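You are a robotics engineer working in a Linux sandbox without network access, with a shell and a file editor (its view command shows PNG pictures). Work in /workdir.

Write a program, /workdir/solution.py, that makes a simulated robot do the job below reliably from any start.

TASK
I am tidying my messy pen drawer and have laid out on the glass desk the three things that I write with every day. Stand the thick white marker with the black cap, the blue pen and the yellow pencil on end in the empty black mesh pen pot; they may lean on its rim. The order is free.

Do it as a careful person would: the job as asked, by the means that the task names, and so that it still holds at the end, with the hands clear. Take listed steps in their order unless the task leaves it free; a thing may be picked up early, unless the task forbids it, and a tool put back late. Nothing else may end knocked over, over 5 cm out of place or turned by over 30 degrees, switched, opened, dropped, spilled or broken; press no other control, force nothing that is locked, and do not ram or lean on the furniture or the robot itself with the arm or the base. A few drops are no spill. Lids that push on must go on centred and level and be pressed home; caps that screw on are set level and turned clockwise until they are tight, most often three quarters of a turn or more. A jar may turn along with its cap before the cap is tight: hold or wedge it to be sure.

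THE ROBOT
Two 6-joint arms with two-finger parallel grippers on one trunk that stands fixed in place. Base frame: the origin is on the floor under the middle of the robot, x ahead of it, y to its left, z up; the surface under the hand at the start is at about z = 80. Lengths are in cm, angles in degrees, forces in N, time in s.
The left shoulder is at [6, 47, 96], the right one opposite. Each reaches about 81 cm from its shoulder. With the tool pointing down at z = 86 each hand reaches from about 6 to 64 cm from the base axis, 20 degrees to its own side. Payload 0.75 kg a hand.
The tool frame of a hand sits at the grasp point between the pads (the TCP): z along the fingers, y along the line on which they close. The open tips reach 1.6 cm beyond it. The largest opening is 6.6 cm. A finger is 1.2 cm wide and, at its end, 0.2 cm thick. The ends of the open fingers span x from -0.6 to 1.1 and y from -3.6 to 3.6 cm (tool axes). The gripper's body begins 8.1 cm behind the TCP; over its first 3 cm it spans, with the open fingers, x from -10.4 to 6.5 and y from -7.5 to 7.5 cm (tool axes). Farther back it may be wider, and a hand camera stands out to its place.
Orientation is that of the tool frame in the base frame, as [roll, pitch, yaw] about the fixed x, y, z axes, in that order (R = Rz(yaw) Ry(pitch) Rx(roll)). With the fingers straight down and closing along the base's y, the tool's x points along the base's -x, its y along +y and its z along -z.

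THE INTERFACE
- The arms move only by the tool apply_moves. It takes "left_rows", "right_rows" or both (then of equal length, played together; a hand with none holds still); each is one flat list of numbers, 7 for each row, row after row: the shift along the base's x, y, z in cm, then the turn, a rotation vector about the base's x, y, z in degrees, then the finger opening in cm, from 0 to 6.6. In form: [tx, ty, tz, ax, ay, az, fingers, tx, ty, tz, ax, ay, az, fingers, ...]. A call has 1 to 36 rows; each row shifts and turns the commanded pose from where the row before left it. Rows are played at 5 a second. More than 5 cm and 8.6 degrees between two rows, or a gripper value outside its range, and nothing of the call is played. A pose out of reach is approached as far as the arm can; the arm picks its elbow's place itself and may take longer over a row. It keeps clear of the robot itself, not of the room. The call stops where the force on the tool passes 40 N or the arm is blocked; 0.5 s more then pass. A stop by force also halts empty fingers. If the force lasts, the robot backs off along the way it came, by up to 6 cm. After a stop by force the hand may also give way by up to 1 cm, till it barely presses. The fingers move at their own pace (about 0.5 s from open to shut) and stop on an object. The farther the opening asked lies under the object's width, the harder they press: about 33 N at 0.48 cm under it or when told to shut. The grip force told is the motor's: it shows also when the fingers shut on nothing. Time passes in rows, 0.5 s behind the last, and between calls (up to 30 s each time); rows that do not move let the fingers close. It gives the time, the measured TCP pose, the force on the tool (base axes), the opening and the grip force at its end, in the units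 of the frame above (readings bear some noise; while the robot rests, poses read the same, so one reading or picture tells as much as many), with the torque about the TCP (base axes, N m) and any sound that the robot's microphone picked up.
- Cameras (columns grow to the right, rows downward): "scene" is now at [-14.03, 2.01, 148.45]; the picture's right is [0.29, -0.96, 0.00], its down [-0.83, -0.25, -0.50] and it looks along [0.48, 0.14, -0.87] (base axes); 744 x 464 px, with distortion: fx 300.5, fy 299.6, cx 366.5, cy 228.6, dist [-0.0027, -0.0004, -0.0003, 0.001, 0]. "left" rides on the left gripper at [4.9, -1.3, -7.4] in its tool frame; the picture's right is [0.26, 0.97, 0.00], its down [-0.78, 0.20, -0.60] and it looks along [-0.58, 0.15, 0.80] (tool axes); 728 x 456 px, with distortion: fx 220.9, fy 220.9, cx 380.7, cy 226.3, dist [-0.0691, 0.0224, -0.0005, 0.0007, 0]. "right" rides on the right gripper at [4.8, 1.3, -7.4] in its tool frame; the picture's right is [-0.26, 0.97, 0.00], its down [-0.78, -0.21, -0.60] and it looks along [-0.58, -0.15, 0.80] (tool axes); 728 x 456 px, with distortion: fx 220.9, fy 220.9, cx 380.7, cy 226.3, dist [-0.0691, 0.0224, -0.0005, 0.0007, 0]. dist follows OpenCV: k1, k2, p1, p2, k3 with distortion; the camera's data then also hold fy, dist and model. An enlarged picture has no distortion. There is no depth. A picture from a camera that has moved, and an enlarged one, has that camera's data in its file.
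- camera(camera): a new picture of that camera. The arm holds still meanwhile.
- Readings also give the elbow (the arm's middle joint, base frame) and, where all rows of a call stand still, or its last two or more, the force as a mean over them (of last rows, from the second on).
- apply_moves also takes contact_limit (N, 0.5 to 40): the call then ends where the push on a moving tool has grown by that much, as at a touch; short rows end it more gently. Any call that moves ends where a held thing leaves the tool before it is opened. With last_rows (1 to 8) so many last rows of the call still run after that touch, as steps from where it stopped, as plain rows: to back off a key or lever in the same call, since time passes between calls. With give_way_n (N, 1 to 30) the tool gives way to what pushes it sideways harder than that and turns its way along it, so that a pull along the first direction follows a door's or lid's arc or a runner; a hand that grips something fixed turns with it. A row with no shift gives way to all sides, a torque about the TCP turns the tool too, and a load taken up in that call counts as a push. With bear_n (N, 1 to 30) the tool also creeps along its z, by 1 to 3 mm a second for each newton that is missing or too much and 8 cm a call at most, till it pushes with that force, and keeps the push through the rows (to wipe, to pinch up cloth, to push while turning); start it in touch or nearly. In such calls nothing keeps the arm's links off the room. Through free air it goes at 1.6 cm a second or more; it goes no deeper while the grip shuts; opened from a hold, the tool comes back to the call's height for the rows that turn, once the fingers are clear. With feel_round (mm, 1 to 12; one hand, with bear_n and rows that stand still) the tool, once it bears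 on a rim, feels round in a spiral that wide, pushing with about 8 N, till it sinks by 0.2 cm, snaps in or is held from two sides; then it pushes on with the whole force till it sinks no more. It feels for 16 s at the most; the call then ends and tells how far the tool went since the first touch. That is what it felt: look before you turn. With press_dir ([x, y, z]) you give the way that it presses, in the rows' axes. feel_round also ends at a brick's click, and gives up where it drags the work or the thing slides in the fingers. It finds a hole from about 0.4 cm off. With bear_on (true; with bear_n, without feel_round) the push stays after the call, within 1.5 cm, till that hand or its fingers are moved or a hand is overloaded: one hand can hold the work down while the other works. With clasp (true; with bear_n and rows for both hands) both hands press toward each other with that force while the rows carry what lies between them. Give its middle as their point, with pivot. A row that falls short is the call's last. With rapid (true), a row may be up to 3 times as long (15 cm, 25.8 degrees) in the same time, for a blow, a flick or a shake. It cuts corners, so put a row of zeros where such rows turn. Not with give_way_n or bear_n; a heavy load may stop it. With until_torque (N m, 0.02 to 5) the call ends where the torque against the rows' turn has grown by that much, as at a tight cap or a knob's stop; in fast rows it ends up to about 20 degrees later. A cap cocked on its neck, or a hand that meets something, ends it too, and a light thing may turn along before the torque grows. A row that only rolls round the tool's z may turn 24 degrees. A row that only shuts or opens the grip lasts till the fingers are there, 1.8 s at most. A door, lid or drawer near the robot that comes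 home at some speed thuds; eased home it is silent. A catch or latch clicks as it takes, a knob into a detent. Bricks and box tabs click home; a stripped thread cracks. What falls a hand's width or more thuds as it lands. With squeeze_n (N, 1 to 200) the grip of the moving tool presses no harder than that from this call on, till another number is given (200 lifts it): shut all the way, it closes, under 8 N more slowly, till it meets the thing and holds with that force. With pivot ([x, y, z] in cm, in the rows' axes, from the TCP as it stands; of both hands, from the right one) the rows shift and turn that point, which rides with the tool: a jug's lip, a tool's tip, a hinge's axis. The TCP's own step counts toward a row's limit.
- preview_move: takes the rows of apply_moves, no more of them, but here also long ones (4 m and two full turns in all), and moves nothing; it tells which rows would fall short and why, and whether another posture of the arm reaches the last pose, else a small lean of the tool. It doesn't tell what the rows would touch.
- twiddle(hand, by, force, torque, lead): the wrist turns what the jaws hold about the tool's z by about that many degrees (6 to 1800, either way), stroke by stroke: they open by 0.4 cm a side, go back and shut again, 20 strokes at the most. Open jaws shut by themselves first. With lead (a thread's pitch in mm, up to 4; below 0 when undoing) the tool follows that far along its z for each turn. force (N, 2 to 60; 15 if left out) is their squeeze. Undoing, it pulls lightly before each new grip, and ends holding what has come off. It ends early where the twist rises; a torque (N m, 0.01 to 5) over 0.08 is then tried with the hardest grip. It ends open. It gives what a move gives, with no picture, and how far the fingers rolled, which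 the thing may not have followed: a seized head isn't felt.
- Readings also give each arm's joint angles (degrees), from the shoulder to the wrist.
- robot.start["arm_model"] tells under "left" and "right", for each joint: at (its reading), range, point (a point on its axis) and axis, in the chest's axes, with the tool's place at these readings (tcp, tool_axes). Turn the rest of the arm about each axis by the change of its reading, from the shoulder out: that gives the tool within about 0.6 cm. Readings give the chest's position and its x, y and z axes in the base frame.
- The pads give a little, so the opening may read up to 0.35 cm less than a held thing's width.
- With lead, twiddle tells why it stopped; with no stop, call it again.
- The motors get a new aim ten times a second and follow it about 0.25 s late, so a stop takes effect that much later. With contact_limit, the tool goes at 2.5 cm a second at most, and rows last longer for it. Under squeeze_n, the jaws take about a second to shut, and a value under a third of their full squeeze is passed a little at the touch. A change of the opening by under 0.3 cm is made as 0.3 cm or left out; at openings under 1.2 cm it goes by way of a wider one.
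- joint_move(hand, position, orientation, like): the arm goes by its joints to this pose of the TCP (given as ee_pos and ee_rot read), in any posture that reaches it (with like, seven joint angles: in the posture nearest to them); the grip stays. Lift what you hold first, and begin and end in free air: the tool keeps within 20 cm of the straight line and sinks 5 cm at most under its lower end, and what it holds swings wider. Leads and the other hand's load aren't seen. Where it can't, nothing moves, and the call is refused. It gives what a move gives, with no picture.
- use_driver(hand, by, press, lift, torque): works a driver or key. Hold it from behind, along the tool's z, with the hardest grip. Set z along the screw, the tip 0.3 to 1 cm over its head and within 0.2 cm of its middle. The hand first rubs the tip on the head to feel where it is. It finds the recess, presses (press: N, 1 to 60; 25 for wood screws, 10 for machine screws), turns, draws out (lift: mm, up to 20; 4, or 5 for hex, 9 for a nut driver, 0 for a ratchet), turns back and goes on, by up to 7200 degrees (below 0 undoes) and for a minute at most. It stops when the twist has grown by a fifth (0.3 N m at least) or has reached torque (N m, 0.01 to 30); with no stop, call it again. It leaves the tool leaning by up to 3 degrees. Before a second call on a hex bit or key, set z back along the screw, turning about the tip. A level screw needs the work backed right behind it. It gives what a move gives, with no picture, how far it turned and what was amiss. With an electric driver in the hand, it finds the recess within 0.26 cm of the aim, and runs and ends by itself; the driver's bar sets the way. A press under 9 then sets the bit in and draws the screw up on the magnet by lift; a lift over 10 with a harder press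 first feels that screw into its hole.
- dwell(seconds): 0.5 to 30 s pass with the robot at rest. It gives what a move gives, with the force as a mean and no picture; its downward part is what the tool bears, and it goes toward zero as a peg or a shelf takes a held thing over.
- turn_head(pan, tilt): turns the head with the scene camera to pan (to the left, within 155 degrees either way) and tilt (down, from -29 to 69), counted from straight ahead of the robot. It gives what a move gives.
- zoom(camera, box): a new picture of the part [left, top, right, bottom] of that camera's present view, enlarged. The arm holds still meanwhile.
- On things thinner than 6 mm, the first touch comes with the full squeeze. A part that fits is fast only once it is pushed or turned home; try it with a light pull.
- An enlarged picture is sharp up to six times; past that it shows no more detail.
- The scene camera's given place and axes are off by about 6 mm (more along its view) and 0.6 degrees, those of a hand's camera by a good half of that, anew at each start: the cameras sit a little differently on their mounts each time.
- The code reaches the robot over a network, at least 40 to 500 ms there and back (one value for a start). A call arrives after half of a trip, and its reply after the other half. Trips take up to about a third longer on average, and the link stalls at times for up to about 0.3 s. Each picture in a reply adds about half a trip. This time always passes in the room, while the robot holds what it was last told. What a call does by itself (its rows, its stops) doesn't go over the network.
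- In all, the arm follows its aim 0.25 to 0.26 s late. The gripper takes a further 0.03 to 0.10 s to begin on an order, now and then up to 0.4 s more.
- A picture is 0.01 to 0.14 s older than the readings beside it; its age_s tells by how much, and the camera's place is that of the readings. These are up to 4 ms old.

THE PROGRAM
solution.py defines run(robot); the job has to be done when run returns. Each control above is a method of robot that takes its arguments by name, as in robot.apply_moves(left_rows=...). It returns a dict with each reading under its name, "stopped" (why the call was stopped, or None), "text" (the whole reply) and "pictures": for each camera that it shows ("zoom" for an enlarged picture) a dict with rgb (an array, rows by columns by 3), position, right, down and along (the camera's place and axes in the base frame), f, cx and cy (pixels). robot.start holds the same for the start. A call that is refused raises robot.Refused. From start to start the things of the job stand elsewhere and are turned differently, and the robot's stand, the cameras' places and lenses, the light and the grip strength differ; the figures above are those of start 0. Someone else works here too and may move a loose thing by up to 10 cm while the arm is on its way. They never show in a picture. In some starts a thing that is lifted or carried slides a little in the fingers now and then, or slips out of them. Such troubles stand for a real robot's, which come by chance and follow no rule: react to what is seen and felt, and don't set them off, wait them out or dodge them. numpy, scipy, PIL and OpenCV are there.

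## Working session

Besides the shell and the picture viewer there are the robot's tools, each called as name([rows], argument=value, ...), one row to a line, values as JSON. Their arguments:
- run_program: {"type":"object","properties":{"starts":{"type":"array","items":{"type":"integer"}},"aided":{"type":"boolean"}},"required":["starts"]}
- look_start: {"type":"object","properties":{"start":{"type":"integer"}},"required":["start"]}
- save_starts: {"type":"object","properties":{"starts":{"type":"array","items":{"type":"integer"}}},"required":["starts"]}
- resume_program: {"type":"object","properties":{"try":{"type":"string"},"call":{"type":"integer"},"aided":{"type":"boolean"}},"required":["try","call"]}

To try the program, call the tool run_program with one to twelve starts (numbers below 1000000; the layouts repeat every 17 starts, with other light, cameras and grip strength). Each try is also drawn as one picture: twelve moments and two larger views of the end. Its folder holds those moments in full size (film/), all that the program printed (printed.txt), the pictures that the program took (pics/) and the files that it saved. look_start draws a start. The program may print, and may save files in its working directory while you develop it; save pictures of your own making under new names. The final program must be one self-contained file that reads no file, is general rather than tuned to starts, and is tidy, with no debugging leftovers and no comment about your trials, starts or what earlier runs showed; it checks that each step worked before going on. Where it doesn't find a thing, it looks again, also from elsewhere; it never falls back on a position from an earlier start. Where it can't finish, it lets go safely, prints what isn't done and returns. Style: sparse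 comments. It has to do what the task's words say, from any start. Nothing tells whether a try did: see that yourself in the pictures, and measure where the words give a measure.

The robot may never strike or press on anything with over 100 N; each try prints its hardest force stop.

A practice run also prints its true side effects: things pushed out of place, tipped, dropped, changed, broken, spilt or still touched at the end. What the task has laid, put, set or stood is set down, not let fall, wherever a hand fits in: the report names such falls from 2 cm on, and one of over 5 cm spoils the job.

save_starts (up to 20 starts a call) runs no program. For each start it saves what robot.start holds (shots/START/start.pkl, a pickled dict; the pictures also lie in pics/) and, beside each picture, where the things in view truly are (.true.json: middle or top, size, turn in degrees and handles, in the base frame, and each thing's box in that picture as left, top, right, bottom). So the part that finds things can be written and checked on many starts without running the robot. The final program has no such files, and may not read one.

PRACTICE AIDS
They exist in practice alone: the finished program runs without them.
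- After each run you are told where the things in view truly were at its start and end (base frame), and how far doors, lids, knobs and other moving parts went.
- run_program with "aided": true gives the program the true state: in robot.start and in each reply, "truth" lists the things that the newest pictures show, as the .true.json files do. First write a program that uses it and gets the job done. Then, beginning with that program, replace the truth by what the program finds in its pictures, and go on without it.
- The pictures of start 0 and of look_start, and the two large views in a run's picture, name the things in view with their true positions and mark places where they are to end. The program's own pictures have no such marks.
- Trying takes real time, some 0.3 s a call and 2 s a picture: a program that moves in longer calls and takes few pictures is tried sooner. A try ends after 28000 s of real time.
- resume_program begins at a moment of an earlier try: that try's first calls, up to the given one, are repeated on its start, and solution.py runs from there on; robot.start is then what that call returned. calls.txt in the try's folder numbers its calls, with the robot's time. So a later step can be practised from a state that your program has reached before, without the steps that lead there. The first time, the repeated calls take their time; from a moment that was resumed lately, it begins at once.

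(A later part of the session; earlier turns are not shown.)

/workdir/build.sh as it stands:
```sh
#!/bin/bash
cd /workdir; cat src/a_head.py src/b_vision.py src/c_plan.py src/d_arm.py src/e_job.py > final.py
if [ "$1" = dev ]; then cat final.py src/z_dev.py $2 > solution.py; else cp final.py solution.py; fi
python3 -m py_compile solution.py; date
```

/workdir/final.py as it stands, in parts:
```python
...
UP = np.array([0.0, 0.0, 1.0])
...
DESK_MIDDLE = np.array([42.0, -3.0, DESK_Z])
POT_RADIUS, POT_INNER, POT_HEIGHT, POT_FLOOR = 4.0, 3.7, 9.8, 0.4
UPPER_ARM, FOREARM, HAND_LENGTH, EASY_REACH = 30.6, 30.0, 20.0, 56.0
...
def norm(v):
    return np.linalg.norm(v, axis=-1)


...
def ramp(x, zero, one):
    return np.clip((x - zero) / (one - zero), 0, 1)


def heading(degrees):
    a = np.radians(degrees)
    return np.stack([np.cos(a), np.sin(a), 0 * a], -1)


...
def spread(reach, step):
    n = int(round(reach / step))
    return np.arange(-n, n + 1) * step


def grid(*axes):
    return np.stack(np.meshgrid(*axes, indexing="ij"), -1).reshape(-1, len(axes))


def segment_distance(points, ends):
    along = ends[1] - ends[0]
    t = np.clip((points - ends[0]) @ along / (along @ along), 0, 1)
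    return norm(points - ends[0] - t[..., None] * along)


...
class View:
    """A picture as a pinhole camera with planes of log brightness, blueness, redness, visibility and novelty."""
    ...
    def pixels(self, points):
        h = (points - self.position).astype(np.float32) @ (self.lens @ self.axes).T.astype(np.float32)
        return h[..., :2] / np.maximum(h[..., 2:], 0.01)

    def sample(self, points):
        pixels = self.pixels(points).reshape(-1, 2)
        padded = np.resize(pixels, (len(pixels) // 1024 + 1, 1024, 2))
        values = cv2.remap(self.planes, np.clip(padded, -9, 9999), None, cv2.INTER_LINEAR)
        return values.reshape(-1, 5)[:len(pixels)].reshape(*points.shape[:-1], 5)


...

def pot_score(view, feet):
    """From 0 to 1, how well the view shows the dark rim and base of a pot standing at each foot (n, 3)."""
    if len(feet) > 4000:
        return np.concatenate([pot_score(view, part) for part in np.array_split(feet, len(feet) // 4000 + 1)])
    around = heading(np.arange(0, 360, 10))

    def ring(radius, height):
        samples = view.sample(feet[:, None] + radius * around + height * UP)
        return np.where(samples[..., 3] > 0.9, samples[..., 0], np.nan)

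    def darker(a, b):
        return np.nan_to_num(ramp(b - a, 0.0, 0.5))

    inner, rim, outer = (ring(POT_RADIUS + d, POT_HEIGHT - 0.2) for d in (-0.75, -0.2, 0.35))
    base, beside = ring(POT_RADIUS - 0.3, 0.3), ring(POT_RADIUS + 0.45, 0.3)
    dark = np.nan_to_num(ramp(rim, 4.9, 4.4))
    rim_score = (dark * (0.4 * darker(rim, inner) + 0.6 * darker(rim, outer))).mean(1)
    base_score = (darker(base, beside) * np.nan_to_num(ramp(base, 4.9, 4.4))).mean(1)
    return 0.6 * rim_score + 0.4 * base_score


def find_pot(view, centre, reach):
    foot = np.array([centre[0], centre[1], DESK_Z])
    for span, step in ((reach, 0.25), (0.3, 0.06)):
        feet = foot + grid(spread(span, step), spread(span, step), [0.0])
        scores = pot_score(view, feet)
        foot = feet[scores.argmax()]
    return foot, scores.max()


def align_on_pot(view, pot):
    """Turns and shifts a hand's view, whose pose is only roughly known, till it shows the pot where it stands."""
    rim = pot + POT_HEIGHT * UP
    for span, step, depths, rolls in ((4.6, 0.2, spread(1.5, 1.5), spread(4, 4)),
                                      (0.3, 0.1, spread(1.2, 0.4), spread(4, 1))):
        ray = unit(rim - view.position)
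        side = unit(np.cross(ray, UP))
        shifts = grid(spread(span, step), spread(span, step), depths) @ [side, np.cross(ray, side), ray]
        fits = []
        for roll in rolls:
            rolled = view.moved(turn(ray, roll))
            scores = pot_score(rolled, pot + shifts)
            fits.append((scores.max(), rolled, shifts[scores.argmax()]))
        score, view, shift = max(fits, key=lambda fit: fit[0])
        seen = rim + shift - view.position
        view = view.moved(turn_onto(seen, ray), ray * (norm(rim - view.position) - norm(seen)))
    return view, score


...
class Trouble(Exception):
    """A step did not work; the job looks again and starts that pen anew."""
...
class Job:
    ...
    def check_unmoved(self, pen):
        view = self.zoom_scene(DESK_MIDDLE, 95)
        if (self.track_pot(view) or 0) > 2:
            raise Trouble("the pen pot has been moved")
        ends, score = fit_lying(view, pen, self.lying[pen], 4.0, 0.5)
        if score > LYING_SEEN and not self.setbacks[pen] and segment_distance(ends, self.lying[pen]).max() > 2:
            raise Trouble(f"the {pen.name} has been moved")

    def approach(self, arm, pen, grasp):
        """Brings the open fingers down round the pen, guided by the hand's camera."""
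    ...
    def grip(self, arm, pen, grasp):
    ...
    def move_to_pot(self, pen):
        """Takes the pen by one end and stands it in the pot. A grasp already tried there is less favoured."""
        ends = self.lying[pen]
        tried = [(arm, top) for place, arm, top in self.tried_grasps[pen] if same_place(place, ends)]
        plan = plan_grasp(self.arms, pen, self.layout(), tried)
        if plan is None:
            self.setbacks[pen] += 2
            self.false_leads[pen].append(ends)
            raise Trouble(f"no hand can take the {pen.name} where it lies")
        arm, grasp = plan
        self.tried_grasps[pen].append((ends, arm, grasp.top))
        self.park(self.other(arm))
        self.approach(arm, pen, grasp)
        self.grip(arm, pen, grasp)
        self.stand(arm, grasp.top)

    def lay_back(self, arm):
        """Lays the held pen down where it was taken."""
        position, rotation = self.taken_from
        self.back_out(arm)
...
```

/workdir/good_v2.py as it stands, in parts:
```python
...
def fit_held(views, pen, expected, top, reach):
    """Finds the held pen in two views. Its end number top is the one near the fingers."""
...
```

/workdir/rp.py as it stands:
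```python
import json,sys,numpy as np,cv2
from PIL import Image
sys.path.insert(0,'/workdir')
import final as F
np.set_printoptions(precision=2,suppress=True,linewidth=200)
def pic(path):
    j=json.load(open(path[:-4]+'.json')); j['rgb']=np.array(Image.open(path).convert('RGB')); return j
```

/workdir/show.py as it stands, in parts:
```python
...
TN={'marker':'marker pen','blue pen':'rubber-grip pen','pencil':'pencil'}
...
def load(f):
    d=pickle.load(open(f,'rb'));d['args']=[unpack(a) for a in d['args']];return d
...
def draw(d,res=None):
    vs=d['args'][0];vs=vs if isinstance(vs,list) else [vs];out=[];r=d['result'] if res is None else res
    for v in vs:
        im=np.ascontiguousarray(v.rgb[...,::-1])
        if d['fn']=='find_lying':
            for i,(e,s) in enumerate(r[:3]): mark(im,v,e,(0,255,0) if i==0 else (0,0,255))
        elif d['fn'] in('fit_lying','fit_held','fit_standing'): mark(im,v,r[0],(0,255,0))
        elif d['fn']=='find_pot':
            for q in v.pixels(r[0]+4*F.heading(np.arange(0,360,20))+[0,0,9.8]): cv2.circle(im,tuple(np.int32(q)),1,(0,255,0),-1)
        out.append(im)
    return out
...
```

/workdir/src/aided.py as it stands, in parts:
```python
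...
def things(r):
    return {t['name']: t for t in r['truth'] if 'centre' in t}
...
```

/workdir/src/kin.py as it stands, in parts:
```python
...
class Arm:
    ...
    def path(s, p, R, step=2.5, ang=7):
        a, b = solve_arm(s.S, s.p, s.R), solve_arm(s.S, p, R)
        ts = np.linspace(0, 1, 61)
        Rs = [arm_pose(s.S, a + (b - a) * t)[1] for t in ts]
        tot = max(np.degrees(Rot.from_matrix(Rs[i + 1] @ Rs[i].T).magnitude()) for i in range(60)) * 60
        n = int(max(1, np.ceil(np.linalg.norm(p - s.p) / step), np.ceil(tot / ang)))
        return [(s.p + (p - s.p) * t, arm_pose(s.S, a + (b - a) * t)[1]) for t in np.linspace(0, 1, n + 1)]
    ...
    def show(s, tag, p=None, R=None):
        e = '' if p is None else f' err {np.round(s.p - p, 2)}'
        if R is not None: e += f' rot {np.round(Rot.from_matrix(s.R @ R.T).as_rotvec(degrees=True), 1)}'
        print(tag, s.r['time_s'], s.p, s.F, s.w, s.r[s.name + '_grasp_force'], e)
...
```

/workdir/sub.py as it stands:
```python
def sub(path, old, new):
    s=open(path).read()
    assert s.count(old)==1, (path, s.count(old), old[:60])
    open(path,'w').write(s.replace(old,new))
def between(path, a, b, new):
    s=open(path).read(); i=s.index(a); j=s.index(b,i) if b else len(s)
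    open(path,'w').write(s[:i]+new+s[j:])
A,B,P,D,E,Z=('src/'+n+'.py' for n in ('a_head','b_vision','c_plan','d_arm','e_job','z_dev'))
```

View /tmp/m.png

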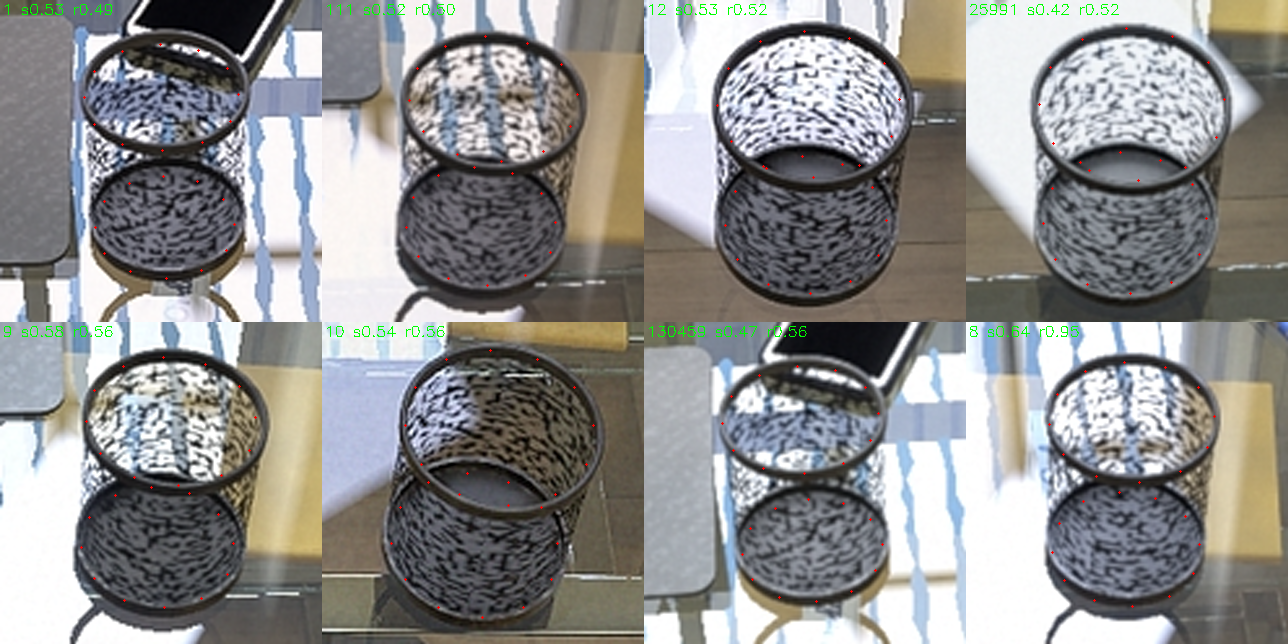

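```bash
cd /workdir && cat > opt.py <<'EOF'
import pickle,itertools
from rp import *
from final import heading,ramp,UP,grid,spread
Q=pickle.load(open('potfeat.pkl','rb')); first={}
for q in Q: first.setdefault(q[0],q)
S=list(first.values()); V=[F.View(pic(q[2])) for q in S]
G=grid(spread(0.9,0.08),spread(0.9,0.08),[0.0]); A=heading(np.arange(0,360,10))
def ring(v,feet,r,h): return v.sample(feet[:,None]+r*A+h*UP)[...,0]
def rim(v,feet,r,h,w):
    i,m,o=(ring(v,feet,r+d,h) for d in (-w,0,w))
    return ramp(np.minimum(i,o)-np.maximum.reduce([m,np.roll(m,1,1),np.roll(m,-1,1)]),-0.05,0.2).mean(1)
for r,w in itertools.product((3.8,3.9,4.0,4.1),(0.4,0.55)):
    s=[rim(v,q[3][0]+G,r,9.6,w).max() for v,q in zip(V,S)]; print('rim',r,w,np.percentile(s,[0,10,50]))
# mean radial profile round the best rim fit, and of the base relative to it
prof=[];base={}
for v,q in zip(V,S):
    feet=q[3][0]+G; f=feet[rim(v,feet,3.95,9.6,0.5).argmax()][None]
    prof.append([ring(v,f,r,9.6).mean() for r in np.arange(3.2,4.7,0.1)])
    for h in (-0.2,0.0,0.2,0.4,0.6): base.setdefault(h,[]).append([ring(v,f,r,h).mean() for r in np.arange(3.2,4.7,0.1)])
print(np.arange(3.2,4.7,0.1)); print(np.mean(prof,0))
for h in base: print(h,np.mean(base[h],0))
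EOF
python3 opt.py
```

```text
rim 3.8 0.4 [0.4  0.52 0.68]
rim 3.8 0.55 [0.49 0.63 0.77]
rim 3.9 0.4 [0.55 0.66 0.85]
rim 3.9 0.55 [0.61 0.7  0.88]
rim 4.0 0.4 [0.39 0.48 0.75]
rim 4.0 0.55 [0.43 0.6  0.81]
rim 4.1 0.4 [0.32 0.38 0.47]
rim 4.1 0.55 [0.34 0.45 0.59]
[3.2 3.3 3.4 3.5 3.6 3.7 3.8 3.9 4.  4.1 4.2 4.3 4.4 4.5 4.6]
[4.9  4.9  4.89 4.84 4.7  4.47 4.24 4.13 4.22 4.43 4.64 4.79 4.89 4.94 4.96]
-0.2 [4.47 4.43 4.4  4.4  4.41 4.43 4.45 4.47 4.5  4.55 4.6  4.65 4.68 4.7  4.71]
0.0 [4.52 4.47 4.41 4.37 4.35 4.36 4.39 4.43 4.46 4.49 4.52 4.56 4.6  4.65 4.7 ]
0.2 [4.56 4.51 4.45 4.38 4.33 4.31 4.32 4.36 4.4  4.43 4.46 4.49 4.55 4.63 4.73]
0.4 [4.56 4.54 4.5  4.43 4.35 4.29 4.26 4.27 4.3  4.34 4.4  4.47 4.56 4.67 4.78]
0.6 [4.52 4.52 4.51 4.48 4.41 4.33 4.24 4.17 4.18 4.26 4.38 4.52 4.64 4.75 4.83]
```

```bash
cd /workdir && cat > opt2.py <<'EOF'
import pickle
from rp import *
from multiprocessing import Pool
from final import heading,ramp,UP,grid,spread
A=heading(np.arange(0,360,10))
def terms(v,feet):
    if len(feet)>4000: return np.concatenate([terms(v,p) for p in np.array_split(feet,len(feet)//4000+1)],1)
    def ring(r,h):
        s=v.sample(feet[:,None]+r*A+h*UP); return np.where(s[...,3]>0.9,s[...,0],np.nan)
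    def ev(x): return np.nan_to_num(x).mean(1)
    i,m,o=(ring(3.9+d,9.6) for d in (-.55,0,.55))
    m3=np.maximum.reduce([m,np.roll(m,1,1),np.roll(m,-1,1)])
    b,bo=ring(3.9,0.6),ring(4.5,0.6); b3=np.maximum.reduce([b,np.roll(b,1,1),np.roll(b,-1,1)])
    return np.array([ev(ramp(np.minimum(i,o)-m3,-0.05,0.2)), ev(ramp(np.minimum(i,o)-m3,0,0.25)),
       ev(0.5*ramp(i-m3,0,0.3)+0.5*ramp(o-m3,0,0.3)), ev(ramp(bo-b,0,0.5)*ramp(b,4.9,4.4)), ev(ramp(bo-b3,0,0.3))])
W={'ridge':[1,0,0,0,0],'ridge0':[0,1,0,0,0],'sides':[0,0,1,0,0],'r0+b':[0,.7,0,.3,0],'r0+b3':[0,.7,0,0,.3],'r0+b3 .6':[0,.6,0,0,.4],'r+s+b3':[0,.4,.3,0,.3],'s+b3':[0,0,.6,0,.4]}
M=np.array(list(W.values()))
def work(q):
    k,kind,p,t=q[:4]; v=F.View(pic(p)); c,reach=(F.DESK_MIDDLE,32) if kind=='wide' else (t[0],12)
    feet=np.array([c[0]+.07,c[1]+.11,80])+grid(spread(reach,.25),spread(reach,.25),[0.0]); s=M@terms(v,feet)
    near=np.linalg.norm(feet-t[0],axis=1)<2.5; out=[]
    for j in range(len(M)):
        row=[]
        for sel in (near,~near):
            f=feet[sel][s[j][sel].argmax()]; row+=[s[j][sel].max(),(M[j]@terms(v,f+grid(spread(.3,.06),spread(.3,.06),[0.]))).max()]
        out.append(row)
    return np.array(out)
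if __name__=='__main__':
    Q=pickle.load(open('potfeat.pkl','rb')); first={}
    for q in Q: first.setdefault(q[0],q)
    sets={'first':list(first.values()),'wide':[q for q in Q if q[1]=='wide'][1::4],'close':[q for q in Q if q[1]=='close'][::2]}
    with Pool(2) as P:
        for name,S in sets.items():
            R=np.array(P.map(work,S,4)); print(name,len(S))
            for j,w in enumerate(W): print(f'  {w:9s} true coarse min',R[:,j,0].min().round(2),'fine 0/3/10/50',np.percentile(R[:,j,1],[0,3,10,50]),'false 50/90/100',np.percentile(R[:,j,3],[50,90,100]),'min margin',(R[:,j,0]-R[:,j,2]).min().round(2))
EOF
OMP_NUM_THREADS=1 timeout 570 python3 opt2.py
```

```text
first 53
  ridge     true coarse min 0.53 fine 0/3/10/50 [0.64 0.68 0.71 0.88] false 50/90/100 [0.31 0.35 0.39] min margin 0.21
  ridge0    true coarse min 0.49 fine 0/3/10/50 [0.59 0.64 0.67 0.86] false 50/90/100 [0.28 0.32 0.37] min margin 0.2
  sides     true coarse min 0.65 fine 0/3/10/50 [0.72 0.75 0.78 0.91] false 50/90/100 [0.4  0.46 0.51] min margin 0.25
  r0+b      true coarse min 0.48 fine 0/3/10/50 [0.59 0.63 0.68 0.8 ] false 50/90/100 [0.23 0.26 0.3 ] min margin 0.24
  r0+b3     true coarse min 0.51 fine 0/3/10/50 [0.6  0.66 0.69 0.82] false 50/90/100 [0.26 0.33 0.35] min margin 0.17
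  r0+b3 .6  true coarse min 0.54 fine 0/3/10/50 [0.62 0.65 0.69 0.81] false 50/90/100 [0.27 0.32 0.37] min margin 0.19
  r+s+b3    true coarse min 0.56 fine 0/3/10/50 [0.65 0.68 0.73 0.83] false 50/90/100 [0.3  0.37 0.4 ] min margin 0.2
  s+b3      true coarse min 0.64 fine 0/3/10/50 [0.68 0.69 0.76 0.85] false 50/90/100 [0.35 0.42 0.49] min margin 0.25
wide 102
  ridge     true coarse min 0.16 fine 0/3/10/50 [0.17 0.53 0.63 0.77] false 50/90/100 [0.31 0.35 0.39] min margin -0.1
  ridge0    true coarse min 0.09 fine 0/3/10/50 [0.1  0.52 0.6  0.74] false 50/90/100 [0.27 0.33 0.38] min margin -0.14
  sides     true coarse min 0.23 fine 0/3/10/50 [0.24 0.68 0.71 0.82] false 50/90/100 [0.38 0.44 0.51] min margin -0.12
  r0+b      true coarse min 0.16 fine 0/3/10/50 [0.16 0.54 0.61 0.72] false 50/90/100 [0.23 0.26 0.31] min margin -0.05
  r0+b3     true coarse min 0.16 fine 0/3/10/50 [0.16 0.55 0.61 0.73] false 50/90/100 [0.26 0.32 0.36] min margin -0.05
  r0+b3 .6  true coarse min 0.2 fine 0/3/10/50 [0.21 0.53 0.62 0.73] false 50/90/100 [0.27 0.33 0.37] min margin -0.03
  r+s+b3    true coarse min 0.2 fine 0/3/10/50 [0.21 0.59 0.65 0.76] false 50/90/100 [0.29 0.36 0.4 ] min margin -0.04
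  s+b3      true coarse min 0.3 fine 0/3/10/50 [0.31 0.62 0.68 0.8 ] false 50/90/100 [0.34 0.42 0.49] min margin 0.0
close 168
  ridge     true coarse min 0.0 fine 0/3/10/50 [0.   0.52 0.6  0.72] false 50/90/100 [0.31 0.36 0.41] min margin -0.14
  ridge0    true coarse min 0.0 fine 0/3/10/50 [0.   0.5  0.57 0.7 ] false 50/90/100 [0.28 0.33 0.4 ] min margin -0.11
  sides     true coarse min 0.0 fine 0/3/10/50 [0.   0.64 0.7  0.79] false 50/90/100 [0.39 0.47 0.53] min margin -0.13
  r0+b      true coarse min 0.0 fine 0/3/10/50 [0.   0.56 0.61 0.71] false 50/90/100 [0.23 0.27 0.3 ] min margin -0.08
  r0+b3     true coarse min 0.0 fine 0/3/10/50 [0.   0.53 0.61 0.71] false 50/90/100 [0.23 0.29 0.36] min margin -0.08
  r0+b3 .6  true coarse min 0.0 fine 0/3/10/50 [0.   0.53 0.62 0.72] false 50/90/100 [0.25 0.29 0.37] min margin -0.07
  r+s+b3    true coarse min 0.0 fine 0/3/10/50 [0.   0.57 0.65 0.74] false 50/90/100 [0.26 0.31 0.39] min margin -0.08
  s+b3      true coarse min 0.0 fine 0/3/10/50 [0.   0.6  0.7  0.78] false 50/90/100 [0.31 0.35 0.43] min margin -0.08
```

```bash
cd /workdir && python3 - <<'EOF'
from sub import *
between(B,'def pot_score(view, feet):','def find_pot(','''def pot_score(view, feet):
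    """From 0 to 1, how well the view shows the thin, unbroken dark rim and the base of a pot at each foot (n, 3)."""
    if len(feet) > 4000:
        return np.concatenate([pot_score(view, part) for part in np.array_split(feet, len(feet) // 4000 + 1)])
    around = heading(np.arange(0, 360, 10))

    def ring(outward, height):
        samples = view.sample(feet[:, None] + (RIM_RADIUS + outward) * around + height * UP)
        return np.where(samples[..., 3] > 0.9, samples[..., 0], np.nan)

    inner, rim, outer = (ring(outward, POT_HEIGHT - 0.2) for outward in (-0.55, 0, 0.55))
    base, beside = ring(0, 0.6), ring(0.6, 0.6)
    lightest = np.maximum.reduce([np.roll(rim, step, 1) for step in (-1, 0, 1)])
    rim_score = ramp(np.minimum(inner, outer) - lightest, 0, 0.25)
    base_score = ramp(beside - base, 0, 0.5) * ramp(base, 4.9, 4.4)
    return (0.7 * np.nan_to_num(rim_score) + 0.3 * np.nan_to_num(base_score)).mean(1)


''')
sub(A,'POT_RADIUS, POT_INNER, POT_HEIGHT, POT_FLOOR = 4.0, 3.7, 9.8, 0.4','POT_RADIUS, RIM_RADIUS, POT_INNER, POT_HEIGHT, POT_FLOOR = 4.0, 3.9, 3.7, 9.8, 0.4')
sub(B,'for span, step in ((reach, 0.25), (0.3, 0.06)):','for span, step in ((reach, 0.2), (0.3, 0.06)):')
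EOF
cat src/a_head.py src/b_vision.py src/c_plan.py src/d_arm.py src/e_job.py > final.py
sed -n 1,25p show.py; cat > ev9.py <<'EOF'
import sys,glob; sys.path.insert(0,'/workdir')
from show import *
import good_v2 as O
from multiprocessing import Pool
from scipy.spatial.transform import Rotation
np.set_printoptions(precision=2,suppress=True,linewidth=200)
def work(f):
    d=load(f); v,pot=d['args']
    a,sa=O.align_on_pot(v,pot); b,sb=F.align_on_pot(v,pot)
    pts=pot+np.array([[0,0,1.],[0,0,10],[0,0,22]])
    px=np.linalg.norm(a.pixels(pts)-b.pixels(pts),axis=1)*np.linalg.norm(pts-v.position,axis=1)/v.lens[0,0]
    return [sa,sb,*px,np.linalg.norm(a.position-b.position),np.linalg.norm(b.position-v.position),np.linalg.norm(a.position-v.position)]
if __name__=='__main__':
    fs=sorted(glob.glob('runs/01[3489]_*/d*align*.pkl'))
    with Pool(2) as P: R=np.array(P.map(work,fs))
    print(len(R),'cols: old new  diff(cm) foot/rim/top  dpos newshift oldshift'); print(np.percentile(R,[0,5,50,95,100],axis=0))
    for i in np.argsort(R[:,1])[:4]: print(fs[i],R[i])
    for i in np.argsort(-R[:,4])[:3]: print(fs[i],R[i])
EOF
OMP_NUM_THREADS=1 timeout 560 python3 ev9.py
```

```text
"""show.py COLS dNNN.pkl... : draws vision results"""
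import sys,pickle,numpy as np,cv2,importlib.util
spec=importlib.util.spec_from_file_location('F','/workdir/final.py');F=importlib.util.module_from_spec(spec);spec.loader.exec_module(F)
PEN={p.name:p for p in F.PENS}
TN={'marker':'marker pen','blue pen':'rubber-grip pen','pencil':'pencil'}
def unpack(x):
    if isinstance(x,dict) and x.get('VIEW'):
        pic=dict(x['pic']);pic['rgb']=cv2.imdecode(pic['rgb'],1)
        v=F.View(pic,x['blur'])
        for h in x['hulls']: v.hide(h)
        v.position,v.axes=x['position'],x['axes'];v.rgb=pic['rgb']
        if 'dist' in pic: v.rgb=cv2.undistort(v.rgb,v.lens,np.array(pic['dist'],float))
        return v
    if isinstance(x,str) and x in PEN: return PEN[x]
    if isinstance(x,list): return [unpack(v) for v in x]
    return x
def load(f):
    d=pickle.load(open(f,'rb'));d['args']=[unpack(a) for a in d['args']];return d
def mark(im,v,e,col):
    p=v.pixels(np.asarray(e));n=np.array([p[1,1]-p[0,1],p[0,0]-p[1,0]]);n=n/(np.linalg.norm(n)+1e-6)
    for q,r in zip(p,(7,12)): cv2.line(im,tuple(np.int32(q-n*r)),tuple(np.int32(q+n*r)),col,1)
def draw(d,res=None):
    vs=d['args'][0];vs=vs if isinstance(vs,list) else [vs];out=[];r=d['result'] if res is None else res
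    for v in vs:
        im=np.ascontiguousarray(v.rgb[...,::-1])
129 cols: old new  diff(cm) foot/rim/top  dpos newshift oldshift
[[0.42 0.33 0.   0.   0.   0.   0.02 0.  ]
 [0.47 0.39 0.06 0.01 0.16 0.   0.03 0.02]
 [0.6  0.51 0.28 0.14 0.47 0.72 0.78 0.71]
 [0.7  0.72 1.27 0.61 1.17 1.57 2.3  1.9 ]
 [0.74 0.78 2.07 0.84 1.63 3.92 2.93 2.96]]
runs/018_start110/d079_align_on_pot.pkl [0.47 0.33 0.15 0.32 0.61 0.41 2.4  2.81]
runs/018_start110/d044_align_on_pot.pkl [0.46 0.34 0.42 0.37 1.14 0.01 2.8  2.81]
runs/018_start110/d017_align_on_pot.pkl [0.52 0.36 0.18 0.16 0.28 0.01 2.8  2.81]
runs/013_start13/d018_align_on_pot.pkl [0.52 0.36 1.39 0.67 0.25 1.2  0.08 1.27]
runs/018_start109/d118_align_on_pot.pkl [0.55 0.41 0.22 0.72 1.63 0.01 0.11 0.1 ]
runs/014_start26/d046_align_on_pot.pkl [0.46 0.38 0.44 0.44 1.46 0.03 0.05 0.09]
runs/013_start15/d071_align_on_pot.pkl [0.56 0.45 1.23 0.48 1.43 1.2  0.31 0.89]
```

```bash
cd /workdir && cat > ev10.py <<'EOF'
"""held-pen error against the truth for several ways of aligning the side view"""
import sys,glob,copy; sys.path.insert(0,'/workdir')
from show import *
import good_v2 as O
from multiprocessing import Pool
np.set_printoptions(precision=2,suppress=True,linewidth=200)
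NEW=F.pot_score
def soft(view,feet,hb=0.6):
    if len(feet)>4000: return np.concatenate([soft(view,p) for p in np.array_split(feet,len(feet)//4000+1)])
    A=F.heading(np.arange(0,360,10))
    def ring(r,h):
        s=view.sample(feet[:,None]+r*A+h*F.UP); return np.where(s[...,3]>0.9,s[...,0],np.nan)
    dk=lambda a,b: np.nan_to_num(F.ramp(b-a,0,.5)); i,m,o=(ring(3.9+d,9.6) for d in (-.55,0,.55)); b,bo=ring(3.9,hb),ring(4.5,hb)
    return 0.6*(np.nan_to_num(F.ramp(m,4.9,4.4))*(0.4*dk(m,i)+0.6*dk(m,o))).mean(1)+0.4*(dk(b,bo)*np.nan_to_num(F.ramp(b,4.9,4.4))).mean(1)
VAR={'old':O.pot_score,'new':NEW,'soft':soft}
def work(f):
    run=f.rsplit('/',1)[0]; fs=sorted(glob.glob(run+'/d*.pkl')); i=fs.index(f); held=[]
    for g in fs[i+1:]:
        if 'align' in g or 'standing' in g or 'lying' in g: break
        if 'fit_held' in g: held.append(g)
    held=[load(g) for g in held]; held=[h for h in held if h['result'][1]>0.5 and TN[h['args'][1].name] in h['truth'] and h['age'][TN[h['args'][1].name]]<1 and h['result'][0][:,2].min()>89]
    if not held: return None
    h=held[-1]; d=load(f); v,pot0=d['args']; (scene,side),pen=h['args'][:2]
    rel=np.array(h['truth'][TN[pen.name]]['centre'])-np.array(h['truth']['pen pot']['centre'])*[1,1,0]-[0,0,80]
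    out=[]
    for name,fn in VAR.items():
        F.pot_score=O.pot_score if name=='old' else NEW; pot=F.find_pot(scene,pot0,1.0)[0]
        F.pot_score=fn; a,s=F.align_on_pot(v,pot); sv=copy.copy(side); sv.position,sv.axes=a.position,a.axes
        e,sc=F.fit_held([scene,sv],pen,h['result'][0],int(h['result'][0][:,2].argmax()),2.0)
        err=e.mean(0)-pot-rel; out.append([s,sc,np.linalg.norm(err[:2]),abs(err[2])])
    return out
if __name__=='__main__':
    fs=sorted(glob.glob('runs/01[3489]_*/d*align*.pkl'))
    with Pool(2) as P: R=np.array([r for r in P.map(work,fs) if r])
    print(len(R))
    for j,n in enumerate(VAR):
        print(n,'align 0/5/50',np.percentile(R[:,j,0],[0,5,50]),'fit 5/50',np.percentile(R[:,j,1],[5,50]),'xy err 50/90/100',np.percentile(R[:,j,2],[50,90,100]),'z err',np.percentile(R[:,j,3],[50,90,100]))
EOF
OMP_NUM_THREADS=1 timeout 570 python3 ev10.py
```

```text
101
old align 0/5/50 [0.41 0.45 0.6 ] fit 5/50 [0.6  0.72] xy err 50/90/100 [0.32 0.68 1.15] z err [0.24 0.65 1.21]
new align 0/5/50 [0.26 0.39 0.52] fit 5/50 [0.6  0.75] xy err 50/90/100 [0.29 0.55 1.16] z err [0.36 0.71 1.44]
soft align 0/5/50 [0.45 0.49 0.62] fit 5/50 [0.6  0.75] xy err 50/90/100 [0.28 0.58 1.02] z err [0.24 0.6  1.45]
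```

```bash
cd /workdir && python3 - <<'EOF'
from sub import *
between(B,'def pot_score(view, feet):','def find_pot(','''def pot_score(view, feet, strict):
    """From 0 to 1, how well the view shows the dark rim and base of a pot standing at each foot (n, 3).

    If strict, the rim counts only where it is a thin, unbroken line, which tells it from other dark things.
    """
    if len(feet) > 4000:
        return np.concatenate([pot_score(view, part, strict) for part in np.array_split(feet, len(feet) // 4000 + 1)])
    around = heading(np.arange(0, 360, 10))

    def ring(outward, height):
        samples = view.sample(feet[:, None] + (RIM_RADIUS + outward) * around + height * UP)
        return np.where(samples[..., 3] > 0.9, samples[..., 0], np.nan)

    def dark_against(line, ground):
        return np.nan_to_num(ramp(line, 4.9, 4.4) * ramp(ground - line, 0, 0.5)).mean(1)

    inner, rim, outer = (ring(outward, POT_HEIGHT - 0.2) for outward in (-0.55, 0, 0.55))
    base = dark_against(ring(0, 0.6), ring(0.6, 0.6))
    if not strict:
        return 0.24 * dark_against(rim, inner) + 0.36 * dark_against(rim, outer) + 0.4 * base
    lightest = np.maximum.reduce([np.roll(rim, step, 1) for step in (-1, 0, 1)])
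    return 0.7 * np.nan_to_num(ramp(np.minimum(inner, outer) - lightest, 0, 0.25)).mean(1) + 0.3 * base


''')
sub(B,'scores = pot_score(view, feet)\n','scores = pot_score(view, feet, strict=True)\n')
sub(B,'scores = pot_score(rolled, pot + shifts)','scores = pot_score(rolled, pot + shifts, strict=False)')
sub(E,'''        self.approach(arm, pen, grasp)
        self.grip(''','''        try:
            self.approach(arm, pen, grasp)
        except Halt:
            # Something is in the way of this grasp.
            self.tried_grasps[pen] += 4 * [(ends, arm, grasp.top)]
            raise
        self.grip(''')
sub(E,'''segment_distance(ends, self.lying[pen]).max() > 2:
            raise Trouble(f"the {pen.name} has been moved")''','''segment_distance(ends, self.lying[pen]).max() > 2:
            raise Trouble(f"the {pen.name} is not where it was seen")''')
EOF
./build.sh; cat > ev11.py <<'EOF'
import pickle,glob,time
from rp import *
from multiprocessing import Pool
def work(q):
    k,kind,p,t=q[:4]; v=F.View(pic(p)); t0=time.process_time(); f,s=F.find_pot(v,F.DESK_MIDDLE,32) if kind=='wide' else F.find_pot(v,t[0],12)
    return s,np.linalg.norm(f-t[0]),time.process_time()-t0
if __name__=='__main__':
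    Q=pickle.load(open('potfeat.pkl','rb')); first={}
    for q in Q: first.setdefault(q[0],q)
    with Pool(2) as P:
        for name,S in (('first',list(first.values())),('later',[q for q in Q if q[1]=='wide'][2::4]),('close',[q for q in Q if q[1]=='close'][1::2])):
            R=np.array(P.map(work,S,4)); ok=R[:,1]<1.5
            print(name,len(S),'right',ok.sum(),'score 0/5/50',np.percentile(R[ok,0],[0,5,50]),'wrong scores',R[~ok,0],'time',R[:,2].mean().round(1))
EOF
OMP_NUM_THREADS=1 timeout 500 python3 ev11.py; python3 - <<'EOF'
import glob
from rp import *
# the hand cameras' search views as a fallback
for run,true in (('019_start103',(50.8,-0.1)),('019_start105',(44.9,-7.9)),('019_start106',(37.5,-6.0)),('019_start112',(27.4,-11.3))):
    import show,pickle
    for f in sorted(glob.glob(f'runs/{run}/d*_find_lying.pkl')):
        if pickle.load(open(f,'rb'))['args'][0]['position'][2]>130: continue
        d=show.load(f); v,_,mid=d['args'][:3]; foot,s=F.find_pot(v,mid,25); print(run,'mid',mid[:2].round(),'off',np.linalg.norm(foot[:2]-true).round(1),'s %.2f'%s, 'dist mid',np.linalg.norm(mid[:2]-true).round())
EOF
```

```text
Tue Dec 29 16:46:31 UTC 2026
first 53 right 53 score 0/5/50 [0.59 0.66 0.8 ] wrong scores [] time 1.4
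later 102 right 102 score 0/5/50 [0.24 0.49 0.71] wrong scores [] time 1.4
close 167 right 166 score 0/5/50 [0.29 0.53 0.72] wrong scores [0.08] time 0.2
019_start103 mid [33. 19.] off 0.6 s 0.48 dist mid 26.0
019_start103 mid [34. 18.] off 0.7 s 0.46 dist mid 25.0
019_start105 mid [34. 19.] off 35.8 s 0.20 dist mid 29.0
019_start105 mid [33. 19.] off 35.7 s 0.20 dist mid 29.0
019_start106 mid [34. 19.] off 2.9 s 0.17 dist mid 25.0
019_start106 mid [30.  1.] off 1.7 s 0.38 dist mid 10.0
019_start106 mid [47.  6.] off 2.6 s 0.25 dist mid 16.0
019_start106 mid [ 34. -19.] off 0.8 s 0.31 dist mid 13.0
019_start106 mid [30. -1.] off 1.6 s 0.69 dist mid 9.0
019_start106 mid [33. 19.] off 2.8 s 0.17 dist mid 25.0
019_start106 mid [31.  1.] off 1.7 s 0.34 dist mid 9.0
019_start106 mid [47.  6.] off 2.6 s 0.25 dist mid 16.0
019_start106 mid [ 34. -19.] off 0.8 s 0.33 dist mid 13.0
019_start106 mid [30. -1.] off 1.6 s 0.70 dist mid 9.0
019_start106 mid [33. 19.] off 2.9 s 0.17 dist mid 25.0
019_start106 mid [34. 19.] off 2.8 s 0.17 dist mid 25.0
019_start112 mid [34. 19.] off 50.6 s 0.17 dist mid 31.0
019_start112 mid [34. 19.] off 49.8 s 0.17 dist mid 31.0
```

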